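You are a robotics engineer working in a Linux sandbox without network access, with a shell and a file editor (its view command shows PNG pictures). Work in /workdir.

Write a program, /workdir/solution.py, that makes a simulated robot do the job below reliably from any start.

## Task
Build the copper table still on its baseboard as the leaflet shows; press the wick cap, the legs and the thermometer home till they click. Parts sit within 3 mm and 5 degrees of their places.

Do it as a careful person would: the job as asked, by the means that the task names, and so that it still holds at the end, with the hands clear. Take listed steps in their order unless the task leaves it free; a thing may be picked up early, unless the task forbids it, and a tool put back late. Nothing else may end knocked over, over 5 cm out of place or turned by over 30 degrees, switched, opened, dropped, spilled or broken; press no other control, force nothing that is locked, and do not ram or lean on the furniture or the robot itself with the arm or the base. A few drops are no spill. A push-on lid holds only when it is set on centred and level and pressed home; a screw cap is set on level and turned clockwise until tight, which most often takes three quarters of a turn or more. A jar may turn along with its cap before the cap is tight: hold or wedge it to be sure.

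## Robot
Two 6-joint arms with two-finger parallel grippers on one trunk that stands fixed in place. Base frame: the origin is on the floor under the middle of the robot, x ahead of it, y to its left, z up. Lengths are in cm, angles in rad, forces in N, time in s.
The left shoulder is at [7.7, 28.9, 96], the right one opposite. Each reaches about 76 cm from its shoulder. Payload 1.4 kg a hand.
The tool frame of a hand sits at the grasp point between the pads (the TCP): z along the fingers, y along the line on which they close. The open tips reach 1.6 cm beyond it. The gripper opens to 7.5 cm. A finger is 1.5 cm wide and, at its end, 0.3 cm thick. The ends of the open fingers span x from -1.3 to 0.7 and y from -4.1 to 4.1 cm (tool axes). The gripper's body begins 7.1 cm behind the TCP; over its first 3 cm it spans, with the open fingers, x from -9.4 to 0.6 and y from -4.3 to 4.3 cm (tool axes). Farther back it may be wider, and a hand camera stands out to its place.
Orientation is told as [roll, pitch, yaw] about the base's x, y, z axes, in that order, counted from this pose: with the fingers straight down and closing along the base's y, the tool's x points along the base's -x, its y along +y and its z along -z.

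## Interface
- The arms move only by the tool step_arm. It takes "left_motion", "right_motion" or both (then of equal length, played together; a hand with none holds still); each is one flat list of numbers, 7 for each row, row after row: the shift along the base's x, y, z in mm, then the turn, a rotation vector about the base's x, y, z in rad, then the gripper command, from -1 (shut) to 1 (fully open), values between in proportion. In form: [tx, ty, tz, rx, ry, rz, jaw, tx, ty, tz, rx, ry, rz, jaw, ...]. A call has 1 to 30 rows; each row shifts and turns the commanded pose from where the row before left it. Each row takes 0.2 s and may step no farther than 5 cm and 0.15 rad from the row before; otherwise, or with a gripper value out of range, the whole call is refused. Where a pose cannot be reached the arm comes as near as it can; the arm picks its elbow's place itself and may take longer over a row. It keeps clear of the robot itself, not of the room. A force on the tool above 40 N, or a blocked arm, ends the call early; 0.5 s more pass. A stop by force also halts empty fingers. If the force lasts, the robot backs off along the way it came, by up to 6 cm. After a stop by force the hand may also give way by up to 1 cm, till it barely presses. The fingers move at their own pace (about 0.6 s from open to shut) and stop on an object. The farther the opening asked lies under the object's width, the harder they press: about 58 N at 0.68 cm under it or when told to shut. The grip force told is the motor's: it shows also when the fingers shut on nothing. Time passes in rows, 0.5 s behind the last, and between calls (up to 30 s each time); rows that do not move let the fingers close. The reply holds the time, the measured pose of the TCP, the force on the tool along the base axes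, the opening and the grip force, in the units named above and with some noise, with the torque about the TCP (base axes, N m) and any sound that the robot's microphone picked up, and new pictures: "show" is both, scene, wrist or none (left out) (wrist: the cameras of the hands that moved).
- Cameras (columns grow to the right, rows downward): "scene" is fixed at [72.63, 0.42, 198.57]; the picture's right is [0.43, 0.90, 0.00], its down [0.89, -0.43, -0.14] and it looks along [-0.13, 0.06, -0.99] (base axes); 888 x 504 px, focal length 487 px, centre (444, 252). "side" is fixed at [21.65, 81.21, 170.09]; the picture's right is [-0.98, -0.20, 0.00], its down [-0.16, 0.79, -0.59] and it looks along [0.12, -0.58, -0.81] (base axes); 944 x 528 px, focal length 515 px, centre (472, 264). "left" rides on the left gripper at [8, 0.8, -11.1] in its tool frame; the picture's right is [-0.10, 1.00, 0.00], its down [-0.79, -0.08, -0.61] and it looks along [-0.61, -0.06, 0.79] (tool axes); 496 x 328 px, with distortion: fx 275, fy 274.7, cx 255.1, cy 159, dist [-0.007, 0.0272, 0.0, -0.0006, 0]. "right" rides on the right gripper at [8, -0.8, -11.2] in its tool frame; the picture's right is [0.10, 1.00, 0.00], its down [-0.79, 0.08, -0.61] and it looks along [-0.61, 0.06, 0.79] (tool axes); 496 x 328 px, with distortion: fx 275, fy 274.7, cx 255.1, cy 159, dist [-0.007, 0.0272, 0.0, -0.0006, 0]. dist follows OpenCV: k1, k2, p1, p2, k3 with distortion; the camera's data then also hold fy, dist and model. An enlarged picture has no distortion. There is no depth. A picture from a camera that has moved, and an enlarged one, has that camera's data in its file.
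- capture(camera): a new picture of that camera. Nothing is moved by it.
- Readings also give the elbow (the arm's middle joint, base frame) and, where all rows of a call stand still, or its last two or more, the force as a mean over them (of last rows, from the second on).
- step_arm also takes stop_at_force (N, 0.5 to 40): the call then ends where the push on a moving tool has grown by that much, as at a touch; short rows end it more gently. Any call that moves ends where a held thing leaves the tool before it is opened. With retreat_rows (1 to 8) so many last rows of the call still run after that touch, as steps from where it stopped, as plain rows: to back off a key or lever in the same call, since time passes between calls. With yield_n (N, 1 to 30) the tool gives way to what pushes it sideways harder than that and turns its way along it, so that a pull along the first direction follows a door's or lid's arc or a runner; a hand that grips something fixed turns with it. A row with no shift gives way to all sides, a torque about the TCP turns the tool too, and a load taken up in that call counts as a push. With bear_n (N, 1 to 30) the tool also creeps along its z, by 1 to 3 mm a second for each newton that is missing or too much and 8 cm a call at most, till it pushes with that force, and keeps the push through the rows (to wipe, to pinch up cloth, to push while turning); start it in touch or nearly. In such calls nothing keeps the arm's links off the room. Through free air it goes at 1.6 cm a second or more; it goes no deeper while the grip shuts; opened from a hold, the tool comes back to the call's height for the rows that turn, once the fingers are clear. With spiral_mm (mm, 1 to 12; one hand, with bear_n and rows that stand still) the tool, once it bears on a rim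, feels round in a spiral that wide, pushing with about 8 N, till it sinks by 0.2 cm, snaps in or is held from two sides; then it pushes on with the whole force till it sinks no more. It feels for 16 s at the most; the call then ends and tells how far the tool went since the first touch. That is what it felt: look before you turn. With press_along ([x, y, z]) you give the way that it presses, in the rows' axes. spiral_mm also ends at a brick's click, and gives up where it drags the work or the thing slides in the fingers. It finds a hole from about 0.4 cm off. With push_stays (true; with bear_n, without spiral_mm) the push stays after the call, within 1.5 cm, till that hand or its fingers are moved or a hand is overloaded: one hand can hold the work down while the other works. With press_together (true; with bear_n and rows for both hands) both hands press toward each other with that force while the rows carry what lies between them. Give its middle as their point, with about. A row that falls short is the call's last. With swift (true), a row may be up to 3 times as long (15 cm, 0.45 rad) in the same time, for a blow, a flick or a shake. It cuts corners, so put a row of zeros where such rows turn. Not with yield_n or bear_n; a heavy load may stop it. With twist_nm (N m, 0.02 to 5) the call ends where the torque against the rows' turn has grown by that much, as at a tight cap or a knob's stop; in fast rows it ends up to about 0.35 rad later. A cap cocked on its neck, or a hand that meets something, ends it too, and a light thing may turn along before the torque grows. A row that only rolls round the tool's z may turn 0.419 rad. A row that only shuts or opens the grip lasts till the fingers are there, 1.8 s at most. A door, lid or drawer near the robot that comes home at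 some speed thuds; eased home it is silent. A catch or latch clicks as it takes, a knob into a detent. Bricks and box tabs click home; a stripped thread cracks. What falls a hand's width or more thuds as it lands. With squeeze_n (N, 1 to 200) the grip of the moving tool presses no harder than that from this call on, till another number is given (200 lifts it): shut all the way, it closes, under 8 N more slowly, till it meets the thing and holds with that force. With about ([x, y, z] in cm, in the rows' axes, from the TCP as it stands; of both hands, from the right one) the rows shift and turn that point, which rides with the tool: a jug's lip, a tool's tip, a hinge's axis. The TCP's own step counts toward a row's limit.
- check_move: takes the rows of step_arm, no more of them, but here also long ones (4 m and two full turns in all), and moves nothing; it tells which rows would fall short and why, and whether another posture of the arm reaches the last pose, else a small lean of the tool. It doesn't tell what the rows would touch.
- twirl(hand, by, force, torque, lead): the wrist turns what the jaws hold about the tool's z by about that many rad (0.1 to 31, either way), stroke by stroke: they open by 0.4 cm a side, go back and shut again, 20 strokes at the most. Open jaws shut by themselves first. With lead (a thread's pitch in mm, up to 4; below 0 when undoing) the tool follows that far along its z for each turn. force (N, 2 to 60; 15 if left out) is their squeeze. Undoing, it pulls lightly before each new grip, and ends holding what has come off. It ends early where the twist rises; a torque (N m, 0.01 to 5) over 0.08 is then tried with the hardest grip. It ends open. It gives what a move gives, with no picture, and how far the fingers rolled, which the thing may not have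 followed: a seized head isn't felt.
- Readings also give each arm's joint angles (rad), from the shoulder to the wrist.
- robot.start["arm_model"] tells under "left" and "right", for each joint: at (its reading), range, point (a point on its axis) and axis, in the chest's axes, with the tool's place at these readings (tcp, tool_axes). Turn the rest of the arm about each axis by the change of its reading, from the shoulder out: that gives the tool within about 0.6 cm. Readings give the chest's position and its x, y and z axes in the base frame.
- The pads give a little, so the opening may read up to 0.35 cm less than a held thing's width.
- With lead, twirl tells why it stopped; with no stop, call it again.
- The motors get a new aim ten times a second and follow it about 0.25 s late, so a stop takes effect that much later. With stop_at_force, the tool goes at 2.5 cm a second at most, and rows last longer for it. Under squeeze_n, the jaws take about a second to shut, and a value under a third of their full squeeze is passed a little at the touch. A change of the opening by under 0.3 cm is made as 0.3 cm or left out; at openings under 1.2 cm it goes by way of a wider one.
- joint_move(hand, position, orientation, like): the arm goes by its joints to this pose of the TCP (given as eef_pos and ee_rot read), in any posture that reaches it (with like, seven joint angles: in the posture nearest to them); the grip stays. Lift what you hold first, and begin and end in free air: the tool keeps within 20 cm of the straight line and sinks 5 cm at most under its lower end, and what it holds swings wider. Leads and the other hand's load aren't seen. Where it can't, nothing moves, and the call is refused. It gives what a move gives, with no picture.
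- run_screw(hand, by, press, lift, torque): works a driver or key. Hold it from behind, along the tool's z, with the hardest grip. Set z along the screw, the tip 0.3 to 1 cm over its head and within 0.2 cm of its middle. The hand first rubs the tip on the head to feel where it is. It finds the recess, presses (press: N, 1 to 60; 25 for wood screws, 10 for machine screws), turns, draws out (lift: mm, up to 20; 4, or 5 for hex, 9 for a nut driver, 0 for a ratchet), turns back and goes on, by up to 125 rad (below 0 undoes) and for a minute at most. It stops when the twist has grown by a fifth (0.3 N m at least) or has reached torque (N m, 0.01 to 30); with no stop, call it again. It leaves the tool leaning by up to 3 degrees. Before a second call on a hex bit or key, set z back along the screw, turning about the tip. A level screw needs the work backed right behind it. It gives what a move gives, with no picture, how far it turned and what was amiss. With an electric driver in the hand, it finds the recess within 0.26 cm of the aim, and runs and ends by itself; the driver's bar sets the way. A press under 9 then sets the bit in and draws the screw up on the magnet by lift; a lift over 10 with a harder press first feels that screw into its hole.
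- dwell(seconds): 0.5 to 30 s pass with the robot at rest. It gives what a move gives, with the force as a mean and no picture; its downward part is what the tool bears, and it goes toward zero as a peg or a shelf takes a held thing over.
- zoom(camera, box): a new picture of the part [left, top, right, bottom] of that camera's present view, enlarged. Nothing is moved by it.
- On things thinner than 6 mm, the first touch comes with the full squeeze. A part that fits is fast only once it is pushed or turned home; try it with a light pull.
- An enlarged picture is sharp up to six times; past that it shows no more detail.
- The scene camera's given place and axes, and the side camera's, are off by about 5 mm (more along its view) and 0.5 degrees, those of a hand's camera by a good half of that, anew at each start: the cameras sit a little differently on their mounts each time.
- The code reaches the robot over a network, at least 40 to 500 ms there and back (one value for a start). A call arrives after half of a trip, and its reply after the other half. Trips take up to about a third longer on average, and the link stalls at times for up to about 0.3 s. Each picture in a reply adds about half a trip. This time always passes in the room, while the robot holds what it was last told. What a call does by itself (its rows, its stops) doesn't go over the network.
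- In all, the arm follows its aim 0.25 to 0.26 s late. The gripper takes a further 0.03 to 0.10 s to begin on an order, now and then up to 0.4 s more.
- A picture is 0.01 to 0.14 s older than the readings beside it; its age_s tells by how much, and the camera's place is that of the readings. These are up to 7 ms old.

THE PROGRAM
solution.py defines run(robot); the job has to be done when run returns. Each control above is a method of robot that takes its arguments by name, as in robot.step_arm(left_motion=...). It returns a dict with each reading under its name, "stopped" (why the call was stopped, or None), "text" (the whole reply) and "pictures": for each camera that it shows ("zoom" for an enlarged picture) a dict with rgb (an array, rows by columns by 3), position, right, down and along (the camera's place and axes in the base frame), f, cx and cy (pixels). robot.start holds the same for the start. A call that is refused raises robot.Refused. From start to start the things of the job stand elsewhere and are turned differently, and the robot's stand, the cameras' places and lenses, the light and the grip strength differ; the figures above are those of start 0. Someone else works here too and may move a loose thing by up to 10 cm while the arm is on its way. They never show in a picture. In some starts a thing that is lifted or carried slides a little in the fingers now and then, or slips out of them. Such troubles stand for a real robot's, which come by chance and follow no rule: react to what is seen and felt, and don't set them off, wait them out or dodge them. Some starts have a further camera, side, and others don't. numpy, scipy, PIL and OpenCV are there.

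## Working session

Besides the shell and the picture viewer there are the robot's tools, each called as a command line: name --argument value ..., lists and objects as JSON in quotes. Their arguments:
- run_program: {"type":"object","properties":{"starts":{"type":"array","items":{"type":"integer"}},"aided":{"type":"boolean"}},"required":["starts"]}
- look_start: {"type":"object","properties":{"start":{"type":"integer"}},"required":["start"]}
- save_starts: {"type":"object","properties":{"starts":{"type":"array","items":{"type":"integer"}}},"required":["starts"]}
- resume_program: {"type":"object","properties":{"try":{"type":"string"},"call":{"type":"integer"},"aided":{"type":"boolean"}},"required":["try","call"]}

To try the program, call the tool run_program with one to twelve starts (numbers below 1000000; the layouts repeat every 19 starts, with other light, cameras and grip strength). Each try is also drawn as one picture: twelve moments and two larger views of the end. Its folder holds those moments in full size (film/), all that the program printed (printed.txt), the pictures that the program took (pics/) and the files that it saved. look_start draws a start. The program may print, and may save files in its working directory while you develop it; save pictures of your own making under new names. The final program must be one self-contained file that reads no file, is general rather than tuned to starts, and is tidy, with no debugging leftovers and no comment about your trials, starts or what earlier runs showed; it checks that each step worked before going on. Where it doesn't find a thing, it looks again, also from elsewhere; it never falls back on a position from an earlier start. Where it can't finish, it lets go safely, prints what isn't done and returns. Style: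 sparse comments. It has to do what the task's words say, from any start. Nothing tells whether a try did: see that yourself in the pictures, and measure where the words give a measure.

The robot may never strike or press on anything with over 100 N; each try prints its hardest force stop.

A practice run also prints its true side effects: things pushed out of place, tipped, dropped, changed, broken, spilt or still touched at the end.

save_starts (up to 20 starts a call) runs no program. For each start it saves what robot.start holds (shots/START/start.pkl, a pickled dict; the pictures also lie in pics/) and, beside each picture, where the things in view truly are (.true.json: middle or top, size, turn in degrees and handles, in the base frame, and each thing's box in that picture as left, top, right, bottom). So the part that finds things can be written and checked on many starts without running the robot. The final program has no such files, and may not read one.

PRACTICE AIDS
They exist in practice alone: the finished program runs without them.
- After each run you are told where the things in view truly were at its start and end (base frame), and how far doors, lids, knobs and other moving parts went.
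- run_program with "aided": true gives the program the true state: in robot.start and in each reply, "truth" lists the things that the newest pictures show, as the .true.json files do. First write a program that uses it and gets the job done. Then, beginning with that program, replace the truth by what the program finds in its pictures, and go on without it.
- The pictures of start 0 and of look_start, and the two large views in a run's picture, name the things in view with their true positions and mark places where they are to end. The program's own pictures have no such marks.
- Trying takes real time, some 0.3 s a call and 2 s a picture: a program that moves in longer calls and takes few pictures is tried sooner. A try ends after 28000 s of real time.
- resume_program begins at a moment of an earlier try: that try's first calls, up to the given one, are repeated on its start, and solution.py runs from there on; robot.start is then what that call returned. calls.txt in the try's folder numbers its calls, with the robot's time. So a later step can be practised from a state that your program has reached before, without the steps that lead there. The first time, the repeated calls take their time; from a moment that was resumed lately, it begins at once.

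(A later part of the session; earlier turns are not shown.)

```bash
cd /workdir; wc -l src/*.py; cat src/h_survey.py src/i_cell.py
```

```text
    80 src/a_math.py
   181 src/b_shapes.py
    66 src/c_parts.py
   206 src/d_view.py
    68 src/e_kin.py
   235 src/f_arm.py
   158 src/g_room.py
   110 src/h_plan.py
   216 src/h_survey.py
   238 src/i_cell.py
   431 src/k_job.py
  1989 total

# ---------------------------------------------------------------- finding things on the table

# For each thing, the plainest first: a point in its thickest part, and a radius that it covers there from any side.
CORES = {"leaflet": ((0, 3, 5), 3.5), "baseboard": ((0, 0, 1.8), 5), "block": ((0, 0, 2), 2), "ring": ((0, 0, 0), 3),
         "boiler": ((0, 0, 4), 3), "head": ((0, 0, 3.3), 2.3), "cooler": ((0, 0, 7), 1.2), "sieve": ((0, 0, 1.8), 1.4),
         "burner": ((0, 0, 1.5), 1.4), "cap": ((0, 0, 1), 0.7), "coil": ((0, 0, 4.8), 0.8), "thermometer": ((0, 0, 5), 0.3),
         "leg": ((0, 0, 5), 0.25), "glass": ((0, 0, 2.3), 0), "rest": ((0, 0, 1), 3)}
SPANS = {"ring": 120, "rest": 180, "cooler": 360, "coil": 360}
ROUND = ("burner", "cap", "leg", "boiler", "sieve", "glass", "thermometer")
ON_SIDE = rot(90 * DEG * EY)


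def resting(kind, R):
    """The pose on the table with this turn, with the thing's core over the origin."""
    core = R @ CORES[kind][0]
    return pose([-core[0], -core[1], TABLE - (0 if R[2, 2] == 1 else (SHAPES[kind].cloud @ R[2]).min())], R)


def as_laid_out(kind):
    if kind == "coil":
        return [resting(kind, ON_SIDE @ rot(roll * EZ)) for roll in (0, np.pi)]
    if kind == "thermometer":
        return [resting(kind, rot(tilt * DEG * EY)) for tilt in (90, 99, 72)]
    return [shifted(resting(kind, np.eye(3)), EZ * (1.8 if kind == "ring" else 0))]


@functools.lru_cache
def as_fallen(kind):
    """All the poses in which a part can come to rest."""
    cloud, i = SHAPES[kind].cloud, np.arange(3000)
    z = 1 - (2 * i + 1) / len(i)
    ups = np.r_[[EZ, -EZ], np.c_[np.sqrt(1 - z * z) * np.cos(2.4 * i), np.sqrt(1 - z * z) * np.sin(2.4 * i), z]]
    height = -((cloud[ConvexHull(cloud).vertices] - cloud.mean(0)) @ ups.T).min(0)
    stable, kept = height <= height[cKDTree(ups).query(ups, 25)[1]].min(1), []
    for up in ups[stable][np.argsort(height[stable])]:
        alike = [abs(np.arccos(u[2]) - np.arccos(up[2])) < 0.25 if kind in ROUND + ("ring", "coil") else u @ up > 0.9 for u in kept]
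        if not any(alike):
            kept.append(up)
    return [resting(kind, rot(np.pi * EX) if up[2] == -1 else rot(swing(up, EZ))) for up in kept[:5]]


def as_leaning(kind):
    rolls, step = {"head": (6, 20), "coil": (2, 15)}.get(kind, (1, 15))
    tilts = {"ring": range(15, 90, 15), "leg": (55, 75, 105, 125), "glass": (20, 70, 110)}.get(kind, range(15, 180, step))
    return [resting(kind, rot(tilt * DEG * EY) @ rot(roll * 2 * np.pi / rolls * EZ)) for tilt in tilts for roll in range(rolls)]


def grounded(shape, T, most):
    """The pose put down on the table, if it is that near."""
    high = apply(T, shape.cloud)[:, 2].min() - TABLE
    return shifted(T, -high * EZ) if high < most else T


def as_set_down(kind):
    """The poses in which a part may be left on the table, the handiest first."""
    return as_laid_out(kind)[:kind != "leg"] + [T for T in as_fallen(kind) if abs(T[2, 2]) < 0.6 or kind == "ring"][:2 - (kind == "ring")]


def doubt_at_rest(T, shift, turn):
    """The belief in the pose of a thing that stands, or lies and may have rolled."""
    if abs(T[2, 2]) > 0.97:
        return belief([shift, shift, 0.12], [0.6, 0.6, turn])
    side = unit(np.cross(EZ, T[:3, 2]))
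    doubt = belief([shift, shift, 0.15], [0.6, 4, turn], np.c_[np.cross(side, EZ), side, EZ])
    roll = np.r_[0, 0, 0, T[:3, 2]] * 6 * turn * DEG
    return np.linalg.inv(np.linalg.inv(doubt) + np.outer(roll, roll))


def merit(fit):
    return fit.total - 0.25 * fit.count


def refine(view, group, T, shift, turn, others):
    """The fit of a thing at rest near the pose T."""
    shape = group[0][0]
    F = pose(apply(T, shape.centre))
    L = inv(F) @ T
    fit = seek([view.around(F[:3, 3], shape.radius + 2 + 3 * shift)], [(s, L @ M) for s, M in group], F, doubt_at_rest(T, shift, turn), others)
    fit.T = fit.T @ L
    return fit


def best_spin(views, kind, T, others, span):
    """The fit of a nearly round thing, turned about its own axis by up to half the span either way."""
    shape, prior = SHAPES[kind], belief(0.1, [0.4, 0.4, 4], T[:3, :3])
    views = [view.around(apply(T, shape.centre), shape.radius + 3) for view in views]
    return max((Fit(views, [(shape, np.eye(4))], T @ spin(a * DEG), prior, others, (6, 3)) for a in np.arange(-span / 2, span / 2, 8)), key=merit)


def respun(views, part, others):
    """The pose of a nearly round part, turned about its axis if that fits the pictures clearly better."""
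    now, best = (best_spin(views, part.kind, part.T, others, span) for span in (16, 360))
    return part.T @ spin(heading((inv(part.T) @ best.T)[:, 0])) if merit(best) > merit(now) + 4 else part.T


def within(corners, P, margin):
    sides = ConvexHull(corners[:, :2]).equations
    return (P[..., :2] @ sides[:, :2].T + sides[:, 2]).max(-1) < margin


class Survey:
    """Searches a picture for things that stand out from the table's own colour."""

    def __init__(self, view):
        self.view = view
        self.pixel = norm(view.on_plane(view.c, TABLE) - view.eye) / view.f
        self.flat = view.smaller(max(1, 0.15 / self.pixel))
        tint = np.diff(np.log(cv2.GaussianBlur(self.flat.rgb, (0, 0), 1) + 8.0), axis=2)
        uv = self.flat.project(np.reshape(np.mgrid[28:66, -50:51, TABLE:TABLE + 1], (3, -1)).T)
        samples = tint[tuple(uv[self.flat.holds(uv)].astype(int).T[::-1])]
        for _ in range(3):
            colour = np.median(samples, 0)
            samples = samples[norm(samples - colour, axis=1) <= np.percentile(norm(samples - colour, axis=1), 75)]
        bare = cv2.morphologyEx(np.uint8(norm(tint - colour, axis=2) < 0.11), cv2.MORPH_OPEN, np.ones((5, 5)))
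        _, labels, stats, _ = cv2.connectedComponentsWithStats(bare)
        self.bare = labels == 1 + np.argmax(stats[1:, cv2.CC_STAT_AREA])
        corners = cv2.convexHull(np.argwhere(self.bare)[:, ::-1].astype(np.int32))
        self.inside = cv2.fillConvexPoly(np.zeros_like(bare), corners, 1) > 0
        self.corners = self.flat.on_plane(corners[:, 0], TABLE)

    def covered(self, things):
        mask = np.zeros(self.bare.shape, np.uint8)
        for shape, T in things:
            for solid in shape.solids:
                for piece in solid.pieces():
                    if apply(inv(self.flat.T) @ T, piece)[:, 2].min() > 1:
                        cv2.fillConvexPoly(mask, cv2.convexHull(self.flat.project(apply(T, piece)).astype(np.int32)), 1)
        return cv2.dilate(mask, np.ones((5, 5))) > 0

    def known(self, others):
        return self.covered(others)

    def spots(self, radius, known, height, apart):
        """Places where a core of this radius may be."""
        depth = cv2.distanceTransform(np.uint8(~known & ~(self.bare & (radius > 0))), cv2.DIST_L2, 5)
        near = cv2.dilate(np.uint8(self.inside), np.ones((21, 21))) > 0
        uv = np.argwhere(near & (depth > 0))[::3, ::-1]
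        P = self.flat.on_plane(uv, height)
        ok = depth[uv[:, 1], uv[:, 0]] * norm(P - self.flat.eye, axis=1) / self.flat.f >= radius
        P = P[ok & within(self.corners, P, 1.5) & (norm(P[:, :2] - [6, 0], axis=1) < 105)] * [1, 1, 0]
        spots = []
        while len(P):
            close = np.abs(P - P[0]).max(1) <= 2 * apart
            close &= np.abs(P - P[close].min(0)).max(1) <= 2 * apart
            spots.append((P[close].min(0) + P[close].max(0)) / 2)
            P = P[~close] if close.any() else P[1:]
        return spots

    def find(self, kind, rests, others, extras=()):
        """The best fits of a thing anywhere on the table."""
        shape, known, found = SHAPES[kind], self.known(others), []
        group, pixel = [(shape, np.eye(4)), *extras], np.clip(shape.radius / 30, 0.15, 0.7)
        view, reach = self.view.smaller(max(1, pixel / self.pixel)), max(4, shape.radius / 2)
        window = int(reach / pixel) + 4
        free = np.pad(cv2.resize(np.float32(~known), tuple(view.size), interpolation=cv2.INTER_AREA), window)
        maps = [m * free for m in view.edge_maps(window)]
        for rest in rests:
            core, count = apply(rest, CORES[kind][0]), int(np.clip(2 * shape.radius / pixel, 24, 60))
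            if kind in ROUND + ("ring",):
                count = int(count * norm(rest[2, :2])) + 1
            for spot in self.spots(CORES[kind][1], known, core[2], reach):
                guesses = pose(spot) @ spin(np.arange(count) * 2 * np.pi / count) @ rest
                for score, T, shift in hunt(view, maps, group, guesses, window)[:12]:
                    at = view.on_plane(view.project(spot + core) + shift, core[2])
                    found.append((score, shifted(T, at - spot - core)))
        fits, tried = [], []
        for _, T in sorted(found, key=lambda c: -c[0]):
            if len(fits) < 6 and all(norm(gap(T, U) * [1, 1, 1, 3, 3, 3]) > 1.2 for U in tried) and self.stands_out(kind, T, known):
                tried.append(T)
                fits.append(refine(self.view, group, T, 2.5 * pixel, 5, others))
        if kind in SPANS:
            fits = sorted(fits, key=merit)[-3 if kind == "coil" else -1:]
            fits = [refine(self.view, group, best_spin([self.view], kind, fit.T, others, SPANS[kind]).T, 0.2, 2, others) for fit in fits]
        return fits

    def stands_out(self, kind, T, known):
        """Whether a thing at this pose is on the table, and covers something that is not yet accounted for."""
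        P = apply(T, SHAPES[kind].points)
        foot, uv = P[P[:, 2] < P[:, 2].min() + 1], self.flat.project(P)
        u, v = uv[self.flat.holds(uv)].astype(int).T
        odd = np.sum(self.inside[v, u] & ~self.bare[v, u] & ~known[v, u]) / len(P)
        plain = len(u) == len(P) and kind in ("glass", "cooler") and np.mean(known[v, u]) < 0.6
        return plain and np.mean(within(self.corners, foot, 0.5)) > 0.9 or odd > 0.17


class Changes(Survey):
    """Searches only where the picture shows colours that an earlier one did not have there or close by."""

    def __init__(self, view, before, after, lost):
        super().__init__(view)
        now, then = (np.log(cv2.GaussianBlur(np.float32(v.rgb), (0, 0), 0.7) + 8) for v in (after, before))
        now, near = now - np.median(now - then, (0, 1)), np.ones((5, 5))
        excess = np.maximum(now - cv2.dilate(then, near), cv2.erode(then, near) - now)
        new, changed = (cv2.resize(norm(d, axis=2), self.bare.shape[::-1]) for d in (np.maximum(excess, 0), now - then))
        self.new = cv2.dilate(cv2.morphologyEx(np.uint8(new > 0.04), cv2.MORPH_OPEN, np.ones((3, 3))), np.ones((3, 3))) > 0
        self.new |= self.covered([(shape, T) for shape, T in lost if self.share(changed > 0.08, apply(T, shape.points)) < 0.55])

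    def share(self, mask, P):
        uv = self.flat.project(P)
        return mask[tuple(uv[self.flat.holds(uv)].astype(int).T[::-1])].sum() / max(len(P), 1)

    def known(self, others):
        return cv2.dilate(np.uint8(self.new), np.ones((7, 7))) == 0

    def spots(self, radius, *rest):
        return super().spots(0, *rest)

    def stands_out(self, kind, T, known):
        return self.share(self.new, apply(T, SHAPES[kind].points)) > 0.4

    def support(self, shape, T, others):
        """How far (0 to 1) the changes bear out a part at this pose; a half where it would not show."""
        P = apply(T, shape.points)
        hidden = np.any([other.hides(To, P, self.view.eye) for other, To in others], 0) | ~self.flat.holds(self.flat.project(P))
        return np.average([self.share(self.new, P[~hidden]), 0.5], weights=[np.mean(~hidden), 0.02 + 0.2 * np.mean(hidden)])

# ---------------------------------------------------------------- the two arms at the table

PARK = {"left": np.array([1.45, -0.25, 1.95, 1.3, 0, 0]), "right": np.array([-1.45, -0.25, 1.95, 1.3, 0, 0])}
CLEAR = 0.3


class Cell:
    def __init__(self, robot):
        self.link = Link(robot)
        self.arms = [Arm(self.link, name) for name in HANDS]
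        self.fixed = [Camera(self.link, name) for name in ("scene", "side") if name in robot.start["pictures"]]
        self.things = [Body(kind) for kind in CORES for _ in range(3 if kind == "leg" else 1)]
        self.board, self.corners, self.calibrated = self.named("baseboard"), None, False

    def other(self, arm):
        return self.arms[arm is self.arms[0]]

    def named(self, kind):
        return next(body for body in self.things if body.kind == kind)

    def besides(self, *bodies):
        return [body for body in self.things if body.local is not None and body not in bodies]

    def hiding(self, camera, *but):
        """The solids that may stand between a camera and the given bodies."""
        return solids(b for b in self.besides(*but) if b.sure) + [s for arm in self.arms for s in screens(arm, arm is camera)]

    def travel(self, arm, q):
        room, part = Room(solids(self.besides(arm.load)), self.other(arm)), arm.load
        way = room.route(arm, q, arm.width, (part.shape, part.local)) if part else room.route(arm, q, arm.jaw)
        arm.refuge = None
        arm.follow(way)
        if np.abs(q - arm.q).max() > 0.03:
            arm.follow([q])
        arm.refuge = arm.T

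    def park(self, *arms):
        for arm in arms or sorted(self.arms, key=lambda arm: -arm.T[2, 3]):
            if np.abs(PARK[arm.name] - arm.q).max() > 0.15:
                self.travel(arm, PARK[arm.name])
            arm.drift, arm.refuge = arm.stand, None

    def register(self, camera, focus, radius, *but, doubt=0.2):
        """A picture of the room round a point, with the camera's place corrected by what it sees of the still."""
        view, F, still = camera.look(focus, radius), pose(focus), [b for b in self.besides(*but) if self.board.bears(b)]
        group = sorted([(b.shape, inv(F) @ b.T) for b in still], key=lambda g: norm(apply(g[1], g[0].centre)))
        fit = seek([view], group, F, belief(doubt, 0.3), self.hiding(camera, *still))
        view.tied = fit.score > 0.25 and fit.count > 60
        if view.tied:
            camera.drift, view.T = F @ inv(fit.T) @ camera.drift, F @ inv(fit.T) @ view.T
        return view

    def watch(self, arm, postures, eyes, part, placed, focus, own, hiding):
        """Takes a hand to the posture from which it best sees a part from across the line of sight `own`, if it can."""
        sight = unit(focus - eyes)
        score = norm(np.cross(sight, own), axis=1) * np.minimum(norm(sight[:, :2], axis=1) + 0.2, 1) - 0.004 * norm(focus - eyes, axis=1)
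        score = score * 0.6 ** failed(arm, postures)
        best = np.argsort(-score)[:30]
        for i in best:
            P = part.shape.edges(placed, eyes[i], 0.4)[0]
            seen = ~np.any([shape.hides(To, P, eyes[i]) for shape, To in hiding], 0)
            score[i] *= np.average(seen, weights=1 / (3 + norm(P - focus, axis=1)))
        room = Room(solids(self.besides()), self.other(arm))
        for i in best[np.argsort(-score[best])][:4]:
            try:
                way = room.route(arm, postures[i], arm.jaw)
            except Mishap:
                continue
            arm.follow(way)
            return True
        return False

    def lookouts(self, wanted):
        """The fixed cameras, then the hands' cameras over one place after another."""
        for camera in self.fixed:
            if self.board.sure:
                self.register(camera, self.board.centre, 20, doubt=1)
            whole = camera.whole()
            view, arms = camera.mosaic(whole), [solid for arm in self.arms for solid in screens(arm)]
            if camera.before:
                yield camera, Changes(view, camera.before, whole, [(b.shape, b.before) for b in wanted if b.before is not None], arms)
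            yield camera, Survey(view)
        if self.calibrated or not self.board.sure:
            places = [body.centre for body in self.besides() if not body.sure]
            for point in places + [np.array([x, y, TABLE]) for x in (40, 66) for y in (42, 12, -12, -42)]:
                arm = self.arms[int(point[1] < 0)]
                postures, eyes = vantages(arm, Room(solids(self.besides()), self.other(arm)), point, (28, 38), TABLE + 14)
                if len(postures) and not arm.load:
                    self.travel(arm, postures[np.argmax(unit(eyes - point)[:, 2])])
                    yield arm, Survey(arm.whole())
                    self.park(arm)

    def examine(self, part, fits, eye):
        """Looks at a part from near by and from the side, and takes the fit that this bears out best."""
        shape, T = part.shape, fits[0].T
        point, own = apply(T, shape.centre), unit(apply(T, shape.centre) - eye)
        part.put(T)
        for arm in self.arms[::1 if point[1] > 0 else -1]:
            room, hiding = Room(solids(self.besides()), self.other(arm)), solids(self.besides(part))
            if not arm.load and self.watch(arm, *vantages(arm, room, point, (24, 31, 39), TABLE + 11), part, T, point, own, hiding):
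                break
        else:
            return
        view, hiding, best = arm.look(point, shape.radius + 3.5), self.hiding(arm, part), 0
        self.park(arm)
        for fit in fits[:5]:
            F = pose(apply(fit.T, shape.centre))
            doubt = np.linalg.inv(fit.info + belief(2, 12)) + np.linalg.inv(belief([0.3, 0.3, 1], 2, rot(swing(EZ, own))))
            near = seek([view], [(shape, inv(F) @ fit.T)], F, np.linalg.inv(doubt), hiding)
            worth = near.score + 0.5 * fit.score - 0.005 * near.strain
            if near.score > CLEAR and worth > best:
                part.put(grounded(shape, near.T @ inv(F) @ fit.T, 0.35))
                best, part.sure = worth, True
        if part.sure and part.kind == "cooler":
            part.put(respun([view], part, hiding))

    def find(self, body, camera, survey):
        """Places a thing by its best fit in a survey."""
        kind, known, ring = body.kind, body.local is not None, self.named("ring")
        riders = {b: inv(body.T) @ b.T for b in self.besides(body) if body.bears(b)}
        if kind == "block" and not known:
            riders = dict(zip((b for b in self.things if b.kind == "leg"), (pose([x, 0, 0.6]) for x in PEGS)))
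        extras, others = [(b.shape, L) for b, L in riders.items()], self.hiding(camera, body, *riders)
        fits = [refine(survey.view, [(body.shape, np.eye(4)), *extras], body.T, 0.4, 2, others)] if known else []
        if kind == "rest" and ring.sure and ring.parent is None:
            fits.append(best_spin([survey.view], kind, shifted(ring.T, EZ * (TABLE - ring.T[2, 3])), others, SPANS[kind]))
        if known or kind != "leg":
            fits += survey.find(kind, as_laid_out(kind), others, extras)
        if self.calibrated and kind in KIT:
            for rests in [as_fallen(kind)] + [as_leaning(kind)] * isinstance(survey, Changes):
                if max((fit.score for fit in fits), default=0) < 0.6:
                    fits += survey.find(kind, rests, others)
        ranked = sorted(fits, key=merit, reverse=True)
        if not fits:
            return
        fit = ranked[0]
        stays = body.parent and norm(fit.T[:3] - body.T[:3], axis=0)[2:] @ [5, 1] < 0.8
        if body.parent and self.board.bears(body) and fit.score < 0.45:
            body.sure = fits[0].score > 0.12 or fits[0].count < 25
        elif self.calibrated and kind in KIT and not stays:
            ranked = [(apply(fit.T, body.shape.centre), fit) for fit in ranked if fit.score > 0.25]
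            for _ in range(3):
                if ranked and not body.sure:
                    near = [fit for point, fit in ranked if norm(point - ranked[0][0]) < body.shape.radius]
                    ranked, body.clicked = [(point, fit) for point, fit in ranked if fit not in near], False
                    self.examine(body, near, survey.view.eye)
        elif fit.score > max(0.2, body.clarity):
            if not stays:
                body.put(fit.T)
            turn = np.sqrt(np.linalg.inv(fit.info + belief(1, 20))[5, 5])
            body.clarity, body.sure = fit.score, fit.score > 0.32 and (stays or kind not in ("ring", "cooler") or turn < 1.3 * DEG)
            for rider in [] if known else riders:
                rider.parent, rider.local, rider.sure = body, riders[rider], True

    def search(self):
        """Looks for whatever is not surely placed, from one camera after another."""
        wanted = [body for body in self.things if not body.sure]
        for body in wanted:
            body.clarity = 0
        for camera, survey in self.lookouts(wanted) if wanted else ():
            if self.corners is None:
                self.corners = survey.corners
            for body in wanted:
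                if not body.sure:
                    self.find(body, camera, survey)
            if all(body.sure for body in wanted if body.kind != "rest"):
                break
        for body in wanted:
            body.sure, body.clarity = body.sure or self.calibrated and body.clarity > 0, 0
        self.park()
        if self.calibrated and all(body.sure for body in self.besides()):
            for camera in self.fixed:
                camera.before = camera.whole()
            for body in self.besides():
                body.before = body.T

    def glance(self):
        """Checks with the scene camera that each thing is still where it was."""
        camera, view = self.fixed[0], None
        for body in sorted((b for b in self.besides() if b.sure and not b.clicked and not isinstance(b.parent, Arm)), key=lambda b: b.centre[1]):
            if view is None or view.holds(view.project(apply(body.T, body.shape.points))).mean() < 0.9:
                view = camera.look(body.centre + max(18 - body.shape.radius, 0) * EY, 26)
            fit = refine(view, [(body.shape, np.eye(4))], body.T, 0.3, 1, self.hiding(camera, body))
            moved = norm(apply(fit.T, body.shape.centre) - body.centre) > (0.5 if body is self.board else 1)
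            if fit.count > 25:
                body.sure, body.clarity = fit.score > max(0.13, 0.6 * body.clarity) and not moved, fit.score

    def calibrate(self):
        """Looks at the baseboard from several sides and works out the offsets of the arms and of their stand."""
        board, sights, x, middle = self.board, [], np.zeros(30), pose(self.board.T[:3, 3])
        first, drifts, corners = [(b, b.T) for b in self.besides() if not b.parent], [c.drift for c in self.fixed], self.corners
        doubt = np.r_[np.tile(np.r_[np.array([1, 1, 1, 3, 3, 3]) * DEG, np.full(3, 0.3), np.full(3, 0.3 * DEG)], 2),
                      1.5, 1.5, 0.7, 0.5 * DEG, DEG, 2 * DEG]

        def misses(x):
            level = np.array([0, 0, 1, 1, 1, 0])
            stand, table = (nudged(middle, x[24:] * mask) @ inv(middle) for mask in (level, 1 - level))
            for arm, own in zip(self.arms, x[:24].reshape(2, 12)):
                arm.bias, arm.mount, arm.stand, arm.drift = own[:6], nudged(arm.given_mount, own[6:]), stand, stand
            for body, T in first:
                body.put(table @ T)
            for camera, drift in zip(self.fixed, drifts):
                camera.drift, self.corners = table @ drift, apply(table, corners)
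            out = [W @ gap(T @ inv(stand @ forward(arm.name, arm.true(raw)) @ arm.mount) @ board.T @ inv(L), seen)
                   for arm, raw, T, L, seen, W in sights]
            return np.r_[np.ravel([r / (1 + r @ r / 30) ** 0.25 for r in out]), x / doubt]

        misses(x)
        for arm in self.arms:
            postures, eyes = vantages(arm, Room(solids(self.besides()), self.other(arm)), board.centre, (25, 33, 42), TABLE + 16)
            apart, good = 0.02 * eyes[:, 2] - norm(postures[:, 4:], axis=1), 0
            for i in range(min(9, len(postures))):
                q = postures[np.argmax(apart)]
                apart = np.minimum(apart if i else np.inf, norm((postures - q) * [1.5, 1.5, 1.5, 1, 1, 0.6], axis=1))
                self.travel(arm, q)
                view = arm.zoom((70, 0), (426, 235))
                F, wide = pose(view.eye), 3.5 if good == 0 else 2 if good < 3 else 0.8
                along, L = unit(board.centre - view.eye), inv(F) @ board.T
                guesses = [nudged(F, np.r_[along * a, along * b * DEG] * wide) for a in (-0.5, 0, 0.5) for b in (-1.4, -0.7, 0, 0.7, 1.4)]
                fit = seek([view], [(board.shape, L)], F, belief(0.6 * wide, wide), self.hiding(arm, board), guesses)
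                if fit.score > 0.35 and fit.count > 150:
                    spread = np.linalg.inv(fit.info + belief(9, 30)) + np.linalg.inv(belief(0.06, 0.08))
                    sights.append((arm, arm.motors() + arm.loose, view.T, L, fit.T, np.linalg.cholesky(np.linalg.inv(spread)).T))
                    for _ in range(3):
                        r = misses(x)
                        J = np.array([misses(x + d) - r for d in np.diag(doubt) / 100]).T * 100
                        x = x - doubt * np.linalg.lstsq(J, r, rcond=None)[0]
                    misses(x)
                    good += 1
                if good == 6:
                    break
            if good < 3:
                raise Mishap("the %s hand's camera does not find the baseboard" % arm.name)
            self.park(arm)
        self.glance()
        self.calibrated = board.sure
        return np.mean(misses(x) ** 2)
```

```bash
cd /workdir; cat src/k_job.py
```

```text
# ---------------------------------------------------------------- the job

class Job(Cell):
    def __init__(self, robot):
        super().__init__(robot)
        self.parts, self.sockets = [body for kind in KIT for body in self.things if body.kind == kind], {}

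    def goal(self, part):
        kit = KIT[part.kind]
        T = pose(apply(self.named(kit.on).T, kit.at), self.board.T[:3, :3]) @ pose([*self.sockets.get(part, (0, 0)), 0])
        funnel = self.named("coil")
        if part.kind == "head" and self.board.bears(funnel):
            T = shifted(T, (self.named("sieve").centre - T[:3, 3]) * [0.5, 0.5, 0])
            T = T @ spin(np.clip(heading(apply(inv(T) @ funnel.T, 9 * EZ)), -2 * DEG, 2 * DEG))
        return T

    def home(self, part):
        kit = KIT[part.kind]
        if not (part.sure and part.parent is self.named(kit.on)):
            return False
        if kit.click:
            return part.clicked
        off = inv(self.goal(part)) @ part.T
        turn = 0 if kit.turns == 36 else wrap(heading(off[:, 0]), 2 * np.pi / kit.turns)
        return norm(off[:3, 3]) < 0.3 and off[2, 2] > np.cos(4.5 * DEG) and abs(turn) < 4.5 * DEG

    @contextlib.contextmanager
    def foreseen(self, part):
        """For a while, things stand as they will when a part's turn has come."""
        before = [(p, p.parent, p.local) for p in self.parts[:self.parts.index(part)] if not self.board.bears(p)]
        for p, _, _ in before:
            p.put(self.goal(p), self.named(KIT[p.kind].on))
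        yield self.goal(part)
        for p, parent, local in before:
            p.parent, p.local = parent, local

    def demands(self, part, T):
        """How far a part has to rise to come free of a place, and how hard it is pressed there."""
        kit = KIT[part.kind]
        seated = norm((T - self.goal(part))[:2, 3]) < 1.5
        return (kit.gates[0] + 1.5, kit.click) if seated else (3, 0)

    def options(self, T, held, room, wanted=(True, True), push=0):
        G, widths, _ = held
        return np.array([effort(arm, room, T @ G, opening(widths)[:, None], w, push) for arm, w in zip(self.arms, wanted)])

    def room(self, part, T):
        return Room(solids(self.besides(part)) + [(part.shape, T)])

    def choose(self, part, start, goal):
        """The cost, arm, hold and width that take a part from one pose to another."""
        G, widths, costs = held = holds_between(part, start, goal)
        here, there, turns, (rise, push) = self.room(part, start), self.room(part, goal), KIT[part.kind].turns, self.demands(part, goal)
        pick = self.options(start, held, here, np.isfinite(best_turn(self.options(goal, held, None), turns)))
        put = self.options(goal, held, there, np.isfinite(best_turn(pick, turns)), push)
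        for _ in range(60):
            total = pick + best_turn(put, turns) + costs[:, None]
            a, h, t = np.unravel_index(np.argmin(total), total.shape)
            if np.isinf(total[a, h, t]):
                break
            same = np.arange(t, t + 36, 36 // turns) % 36
            u, arm, width = same[np.argmin(put[a, h, same])], self.arms[a], opening(widths[h])
            if way_out(arm, here, start @ G[h, t], width, self.demands(part, start)[0]) is None:
                pick[a, h, t] = np.inf
            elif way_out(arm, there, goal @ G[h, u], width, rise) is None:
                put[a, h, u] = np.inf
            else:
                return Plan(total[a, h, t], arm, G[h, t], widths[h])
        return NO_PLAN

    def free_places(self, part, flat):
        """Poses in which a part can be set down between the other things, and how cramped each is."""
        yaws = [0] if KIT[part.kind].turns == 36 and flat[2, 2] > 0.95 else np.arange(12) * 30 * DEG
        if part.kind == "ring" and self.named("rest").sure and flat[2, 3] > TABLE + 1.5:
            return shifted(self.named("rest").T, 1.8 * EZ) @ spin(yaws), 0 * yaws
        others = np.concatenate([apply(b.T, b.shape.points) for b in self.besides(part)])[:, :2]
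        radius = norm(apply(flat, part.shape.points)[:, :2], axis=1).max()
        spots = np.reshape(np.mgrid[20:75:3.0, -55:56:3.0], (2, -1)).T
        clear = np.where(within(self.corners, spots, -radius - 3), cKDTree(others).query(spots)[0] - radius, 0)
        spots, clear = spots[clear > 1.5], clear[clear > 1.5]
        places = np.array([pose([*p, 0]) @ spin(yaw) @ flat for p in spots for yaw in yaws]).reshape(-1, 4, 4)
        return places, np.repeat(0.25 * np.maximum(5 - clear, 0), len(yaws))

    def detour(self, part, flat, goal):
        """The best way to a goal with a new grip on the table between: its cost, the first plan and that place."""
        G, _, costs = held = holds_between(part, part.T, flat)
        places, rough = self.free_places(part, flat)
        with self.foreseen(part):
            last = self.options(goal, held, self.room(part, goal), push=self.demands(part, goal)[1])
        upright = (np.abs((flat @ G)[..., 2, 1]) < 0.1) & ((flat @ G)[..., 2, 2] < -0.5)
        for end in self.options(part.T, held, self.room(part, part.T)), last:
            known = np.where(upright, best_turn(end, KIT[part.kind].turns) + costs[:, None], np.inf)
            least = np.full(len(places), np.inf)
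            for arm, cost in zip(self.arms, known):
                ok = np.isfinite(cost)
                for hold, c in list(zip(G[ok], cost[ok]))[::ok.sum() // 150 + 1]:
                    least = np.minimum(least, c + effort(arm, None, places @ hold, 0))
            rough = rough + least
        best = (np.inf, NO_PLAN, None)
        for _ in range(12):
            if not np.isfinite(rough).any() or rough.min() + 0.5 > best[0]:
                break
            T = places[np.argmin(rough)]
            rough = rough + 1.5 * (norm(places[:, :3, 3] - T[:3, 3], axis=1) < 7) * (places[:, :3, 2] @ T[:3, 2] > 0.8)
            first = self.choose(part, part.T, T)
            if first.arm:
                with self.foreseen(part):
                    best = min(best, (first.cost + self.choose(part, T, goal).cost, first, T), key=lambda way: way[0])
        return best

    def next_move(self, part):
        """The plan for a part, and the place on the table where it is to be gripped anew, if it needs one."""
        goal, flats = self.goal(part), as_set_down(part.kind)
        plan = self.choose(part, part.T, goal)
        if plan.cost < 3.5:
            return plan, None
        places, cramped = self.free_places(part, flats[0])
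        handy = places[np.argsort(cramped + 0.1 * norm(np.abs(places[:, :2, 3]) - [38, 22], axis=1))[:1]]
        for end, flat in [(goal, flat) for flat in flats] + [(end, flat) for end in handy for flat in flats[1:]]:
            cost, first, place = self.detour(part, flat, end)
            if cost + 0.5 < plan.cost:
                return first, place
            if plan.arm:
                return plan, None
        raise Mishap("neither hand can bring the %s to its place" % part.kind)

    def spot(self, arm, part, shift, turn):
        """Measures a part that stands or lies with a hand's camera."""
        view = arm.look(part.centre, part.shape.radius + 2 * shift + 0.5)
        F = pose(part.centre)
        fit = seek([view], [(part.shape, inv(F) @ part.T)], F, doubt_at_rest(part.T, shift, turn), self.hiding(arm, part))
        if fit.score < CLEAR:
            part.sure = False
            raise Mishap("the %s is not where it was" % part.kind)
        part.put(fit.T @ inv(F) @ part.T)

    def take(self, part, plan):
        (arm, G, width), rise = plan[1:], self.demands(part, part.T)[0]
        back = way_out(arm, self.room(part, part.T), part.T @ G, opening(width), rise)
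        arm.jaw = opening(width)
        self.travel(arm, arm.solve(shifted(part.T @ G, back))[0])
        self.spot(arm, part, 0.5, 3)
        arm.reach(shifted(part.T @ G, back), 0.3, 1)
        arm.reach(part.T @ G, 0.2, 2)
        self.spot(arm, part, 0.15, 1)
        arm.reach(part.T @ G, 0.12, 5)
        if norm(gap(arm.T, part.T @ G)[:3]) > 0.6:
            raise Mishap("the %s hand does not get to the %s" % (arm.name, part.kind))
        if balls(arm, arm.q, width)[:, 2].min() < TABLE + 0.5:
            arm.lower(0.3, 0.15)
        arm.grip(0, squeeze_n=KIT[part.kind].squeeze)
        if abs(arm.width + 0.12 - width) > min(0.45, 0.5 * width):
            part.sure = False
            arm.grip(opening(width))
            raise Mishap("the fingers have not closed on the %s" % part.kind)
        held = inv(arm.T) @ part.T
        part.parent, part.local, part.width = arm, shifted(held, -EY * apply(held @ G, PAD)[1]), arm.width
        arm.load, arm.refuge = part, None
        arm.reach(shifted(arm.T, rise * EZ), 0.6, 2)
        self.gauge(arm, [arm.look(part.centre, part.shape.radius + 2)], 0.25, 4)

    def gauge(self, arm, views, shift, turn):
        """Measures how a part sits in the fingers; tells whether it is seen there."""
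        part, F, wide = arm.load, arm.T @ pose(PAD), turn >= 3
        prior = belief([shift, min(shift, 0.1), shift], [min(turn / 2, 2), turn, min(turn / 2, 2)], F[:3, :3])
        hiding = solids(self.besides(part)) + screens(arm, len(views) == 1)
        if part.kind == "cooler" and wide:
            part.put(respun(views, part, hiding), arm)
        group = [(part.shape, inv(F) @ part.T)]
        fit = seek(views, group, F, prior, hiding, list(F @ pose(R=rot(np.outer(np.arange(-4, 5) / 2 * turn * DEG, EY)))) if turn > 5 else None)
        if wide and (fit.score < 0.45 or part.kind == "leg"):
            down, most = unit(-F[2, :3] * [1, 0, 1]), 70 if fit.score < 0.45 else 7
            slid = [F @ pose(R=rot(a * DEG * EY)) @ pose(d * down) for a in range(-most, most + 1, 7) for d in np.arange(-0.5, 3.1, 0.5)]
            rivals = [seek(views, group, T, prior, hiding) for T in likeliest(views[0], group, slid, hiding, 0.7, 5)]
            fit = max([fit, *rivals], key=lambda rival: merit(rival) + 3 * (rival is fit))
        if fit.score > 0.24:
            part.put(fit.T @ inv(F) @ part.T, arm)
        return fit.score > 0.24

    def measure(self, arm, watcher, goal, wide=False):
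        """The shift and turn that would take the part in the hand to the goal."""
        part = arm.load
        focus, radius = part.centre - EZ, part.shape.radius + (4 if wide else 2)
        own, across = (self.register(camera, focus, radius) for camera in (arm, watcher))
        views, both, slide = [across], own.tied and across.tied, (0.3, 3) if wide else (0.15, 1.5)
        if not both:
            seen = self.gauge(arm, [own], *slide)
            views += [self.register(camera, focus, radius + 2) for camera in self.fixed if camera is not watcher]
        if not any(view.tied for view in (own, *views)):
            raise Mishap("the still is not where it was")
        # The hand's own camera tells little along its line of sight.
        F = pose(part.centre)
        prior = belief([0.03, 0.03, 0.25], 0.2, rot(swing(EZ, part.centre - own.eye))) if own.tied else belief(0.25, 0.7)
        move = seek([v for v in views if v.tied], [(part.shape, inv(F) @ part.T)], F, prior, self.hiding(watcher, part)).T @ inv(F)
        arm.drift, own.T = move @ arm.drift, move @ own.T
        if both:
            seen = self.gauge(arm, [own, across], *slide)
        if not seen:
            raise Mishap("the %s is not seen in the fingers" % part.kind)
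        return gap(part.T, goal)

    def aim(self, arm, goal):
        """The goal, turned to suit the arm that holds the part, and the way out for its fingers, if there are any."""
        part = arm.load
        goals, (rise, push) = goal @ TURNS[::36 // KIT[part.kind].turns], self.demands(part, goal)
        room, width = self.room(part, goal), opening(arm.width)
        cost = effort(arm, room, goals @ inv(part.local), width, push=push)
        for i in np.argsort(cost)[:np.isfinite(cost).sum()]:
            back = way_out(arm, room, goals[i] @ inv(part.local), width, rise)
            if back is not None:
                return goals[i], back

    def carry(self, arm, goal):
        """Brings the part in the hand over a place, allowing for any slide on the way."""
        part = arm.load
        for _ in range(3):
            aimed, held = self.aim(arm, goal), part.local
            if not aimed:
                raise Mishap("the %s cannot be set in as it is held" % part.kind)
            turned, back = aimed
            self.travel(arm, arm.solve(shifted(turned, self.demands(part, goal)[0] * EZ) @ inv(held))[0])
            self.gauge(arm, [arm.look(part.centre, part.shape.radius + 2)], 0.4, 8)
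            if norm(gap(held, part.local) * [1, 1, 1, 8, 8, 8]) < 0.6:
                break
        return turned, back

    def post(self, arm, goal):
        """Brings the other hand's camera to where it sees the part and its seat from the side."""
        part, watcher, (rise, push) = arm.load, self.other(arm), self.demands(arm.load, goal)
        T, placed = goal @ inv(part.local), shifted(goal, KIT[part.kind].gates[0] * EZ)
        q, focus = arm.solve(T)[0], placed[:3, 3] + 0.5 * EZ
        postures, eyes = vantages(watcher, Room(solids(self.besides()), arm, q), focus, (24, 31, 39, 48))
        for busy in *arm.solve(shifted(T, np.array([rise * EZ, -4.5 * T[:3, 2]])))[0], arm.pressing(q, push):
            ok = Room([], arm, busy).gaps(watcher, postures, watcher.jaw).min(-1) > 1.5
            postures, eyes = postures[ok], eyes[ok]
        hiding = solids(self.besides(part)) + screens(arm, False, arm.solve(placed @ inv(part.local))[0])
        own = unit(focus - (T @ arm.mount)[:3, 3])
        return watcher if self.watch(watcher, postures, eyes, part, placed, focus, own, hiding) else self.fixed[-1]

    def enter(self, arm, watcher, goal):
        """Lines the part up as it glides down to each opening, and lowers it; tells whether it went into the last."""
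        part, kit = arm.load, KIT[arm.load.kind]
        for gate in kit.gates:
            high = (part.T - goal)[2, 3] - gate
            if high > 1.3 and not arm.lower(high - 1, 0.7):
                return False
            for i, hover in enumerate((0.6, 0.4, 0.3, 0.25, 0.25, 0.25)):
                arm.trim(shifted(goal, (gate + hover) * EZ) @ inv(part.local), part.local[:3, 3])
                d = self.measure(arm, watcher, goal)
                if norm(d[:2]) < kit.play * (0.7 + 0.15 * i) and norm(d[3:5 + (kit.turns < 36)]) < 1.2 * DEG:
                    break
            if norm(d[:2]) > 0.3:
                return False
        arm.lower((part.T - goal)[2, 3], 0.4)
        for _ in range(2):
            d = self.measure(arm, watcher, goal)
            if -d[2] < kit.gates[-1] - 0.25:
                return norm(d[:2]) < 0.4
            arm.bear(arm.T, 3)
        return False

    def press(self, arm, watcher, goal):
        """Bears on the part, in ever firmer strokes if it is one that clicks; tells whether it is home."""
        part, click, heard = arm.load, KIT[arm.load.kind].click, self.link.clicks
        T = shifted(arm.T, EZ * (goal - part.T)[2, 3] / 2)
        with contextlib.suppress(Mishap):
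            arm.bear(T, 3)
            for force in range(click - 4, 31, 5) if click else ():
                T = shifted(T, EZ * (arm.T - T)[2, 3] / 2)
                if self.link.clicks > heard or not arm.stroke(T, force):
                    break
            arm.bear(arm.T, 0)
            arm.relax()
        if click and self.link.clicks > heard:
            part.put(goal, arm)
            return True
        return -self.measure(arm, watcher, goal)[2] < (0.05 if click else min(0.55 * KIT[part.kind].gates[-1], 0.5))

    def release(self, arm, back, parent=None):
        part, width = arm.load, opening(arm.width)
        arm.line(arm.T)
        part.put(part.T, parent)
        part.clarity, arm.load, arm.refuge = 0, None, shifted(arm.T, back)
        arm.grip(width)
        arm.reach(arm.refuge, 0.6, 1)

    def set_down(self, arm, place):
        part = arm.load
        place, back = self.carry(arm, place)
        arm.reach(shifted(place, 3 * EZ) @ inv(part.local), 0.2, 2)
        arm.lower(3.6, 0.4)
        self.release(arm, back)
        part.put(grounded(part.shape, shifted(place, (part.T - place)[:3, 3] * [1, 1, 0]), 1.2))
        self.spot(arm, part, 0.4, 4)

    def put_aside(self, arm):
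        """Sets the part in the hand down wherever its hold allows, if need be from a finger's width up."""
        part, ways = arm.load, []
        flats = as_set_down(part.kind)
        for flat in flats + [shifted(flat, EZ) for flat in flats] + [resting(part.kind, part.T[:3, :3])]:
            places, cost = self.free_places(part, flat)
            cost = cost + effort(arm, None, places[:, None] @ TURNS[::max(3, 36 // KIT[part.kind].turns)] @ inv(part.local), 0).min(1)
            cost = cost + norm(places[:, :3, 3] - self.board.centre, axis=1) / 40
            for place in places[np.argsort(cost)[:np.isfinite(cost).sum()]][:60:3]:
                if len(ways) < 6 and self.aim(arm, place):
                    with self.foreseen(part) as goal:
                        ways.append((self.choose(part, place, goal).cost, place))
            if ways:
                return self.set_down(arm, min(ways, key=lambda way: way[0])[1])
        raise Mishap("there is no place to set the %s down" % part.kind)

    def shift(self, part, plan, place):
        self.take(part, plan)
        self.set_down(plan.arm, place)
        self.park()

    def prepare(self, part):
        """Moves a part now if the still, once it is built up, would be in the way."""
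        flat = as_set_down(part.kind)[0]
        with self.foreseen(part) as goal:
            later = self.choose(part, part.T, goal).cost
            later = min(later, self.detour(part, flat, goal)[0]) if later > 3.5 else later
        if later > 3.5:
            cost, plan, place = self.detour(part, flat, goal)
            if cost + 1 < later:
                self.shift(part, plan, place)

    def fetch(self, part):
        """Takes a part in a hold that suits its seat, by way of other places on the table if need be."""
        for _ in range(4):
            plan, place = self.next_move(part)
            if place is None:
                return self.take(part, plan)
            self.shift(part, plan, place)
        raise Mishap("the %s does not come to lie handily" % part.kind)

    def seat(self, arm):
        part, kit = arm.load, KIT[arm.load.kind]
        goal, back = self.carry(arm, self.goal(part))
        for attempt in range(4):
            if attempt % 2 == 0:
                watcher = self.post(arm, goal)
            if norm(self.measure(arm, watcher, goal, True)[3:]) > 14 * DEG:
                raise Mishap("the %s has turned in the fingers" % part.kind)
            arm.reach(shifted(goal, (kit.gates[0] + 1) * EZ) @ inv(part.local), 0.2, 2)
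            if self.enter(arm, watcher, goal) and self.press(arm, watcher, goal):
                break
            arm.line(shifted(arm.T, (kit.gates[0] + 1.3 - (part.T - goal)[2, 3]) * EZ))
            self.other(arm).shunned.append(self.other(arm).q)
        else:
            raise Mishap("the %s does not go in" % part.kind)
        part.clicked, arm.shunned, self.other(arm).shunned = kit.click > 0, [], []
        self.release(arm, back, self.named(kit.on))
        views = [self.register(camera, part.centre, part.shape.radius + 2, part) for camera in self.arms + self.fixed]
        F = pose(part.centre)
        fit = seek([v for v in views if v.tied], [(part.shape, inv(F) @ part.T)], F, belief(0.2, 2), solids(self.besides(part)) + screens(arm, True))
        part.sure = fit.score > 0.25
        if part.sure:
            part.put(fit.T @ inv(F) @ part.T, part.parent)
        self.park(self.other(arm), arm)
        return gap(goal, part.T)

    def recover(self):
        """Gets both hands clear after a mishap, and notes a part that has left the fingers."""
        for arm in self.arms:
            part = arm.load
            with contextlib.suppress(Mishap):
                arm.relax()
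            if np.abs(PARK[arm.name] - arm.q).max() > 0.15:
                arm.shunned.append(arm.q)
                with contextlib.suppress(Mishap):
                    arm.reach(shifted(arm.T, 2.5 * EZ) if arm.refuge is None else arm.refuge, 0.6, 1)
            if part and arm.width < part.width - min(0.6, 0.6 * part.width):
                part.put(shifted(as_set_down(part.kind)[0], part.centre * [1, 1, 0]))
                part.sure, arm.load, arm.jaw = False, None, OPEN
            arm.refuge = None

    def advance(self, part, failures):
        """One try at the next step."""
        for body in self.board, part:
            if body.local is None or self.calibrated and not body.sure:
                raise Mishap("the %s is not to be found" % body.kind)
        if not self.calibrated:
            self.calibrate()
            far_first = sorted(THIRDS, key=lambda p: -apply(self.board.T, [*p, 0])[0])
            self.sockets = dict(zip((p for p in self.parts if p.kind == "leg"), far_first))
            return
        for arm in self.arms:
            if arm.load and (arm.load is not part or failures % 2 == 0 or not self.aim(arm, self.goal(part))):
                self.put_aside(arm)
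                self.park()
        if any(part.bears(p) and not p.clicked for p in self.parts if p is not part):
            raise Mishap("the %s has shifted under the parts on it" % part.kind)
        if not isinstance(part.parent, Arm):
            if failures < 4 and part.kind in ("burner", "ring") and all(p.sure for p in self.parts):
                for later in self.parts[self.parts.index(part) + 1:]:
                    self.prepare(later)
            self.fetch(part)
        self.seat(part.parent)

    def build(self):
        """Works through the steps; gives the parts that are not in place."""
        tries = collections.Counter()
        while True:
            part = next((part for part in self.parts if not self.home(part)), self.board)
            tries[part] += 1
            if tries[part] > 8:
                break
            try:
                self.park()
                self.glance()
                self.search()
                part = next((part for part in self.parts if not self.home(part)), None)
                if part is None:
                    return []
                self.advance(part, tries[part] - 1)
            except Mishap as mishap:
                print("Trying again, as %s." % mishap)
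                self.recover()
        for arm in self.arms:
            with contextlib.suppress(Mishap):
                if arm.load:
                    self.put_aside(arm)
                self.park(arm)
        return [part for part in self.parts if not self.home(part)]


def run(robot):
    left = Job(robot).build()
    print("Not in place: %s." % ", ".join(part.kind for part in left) if left else "The still is built.")
```

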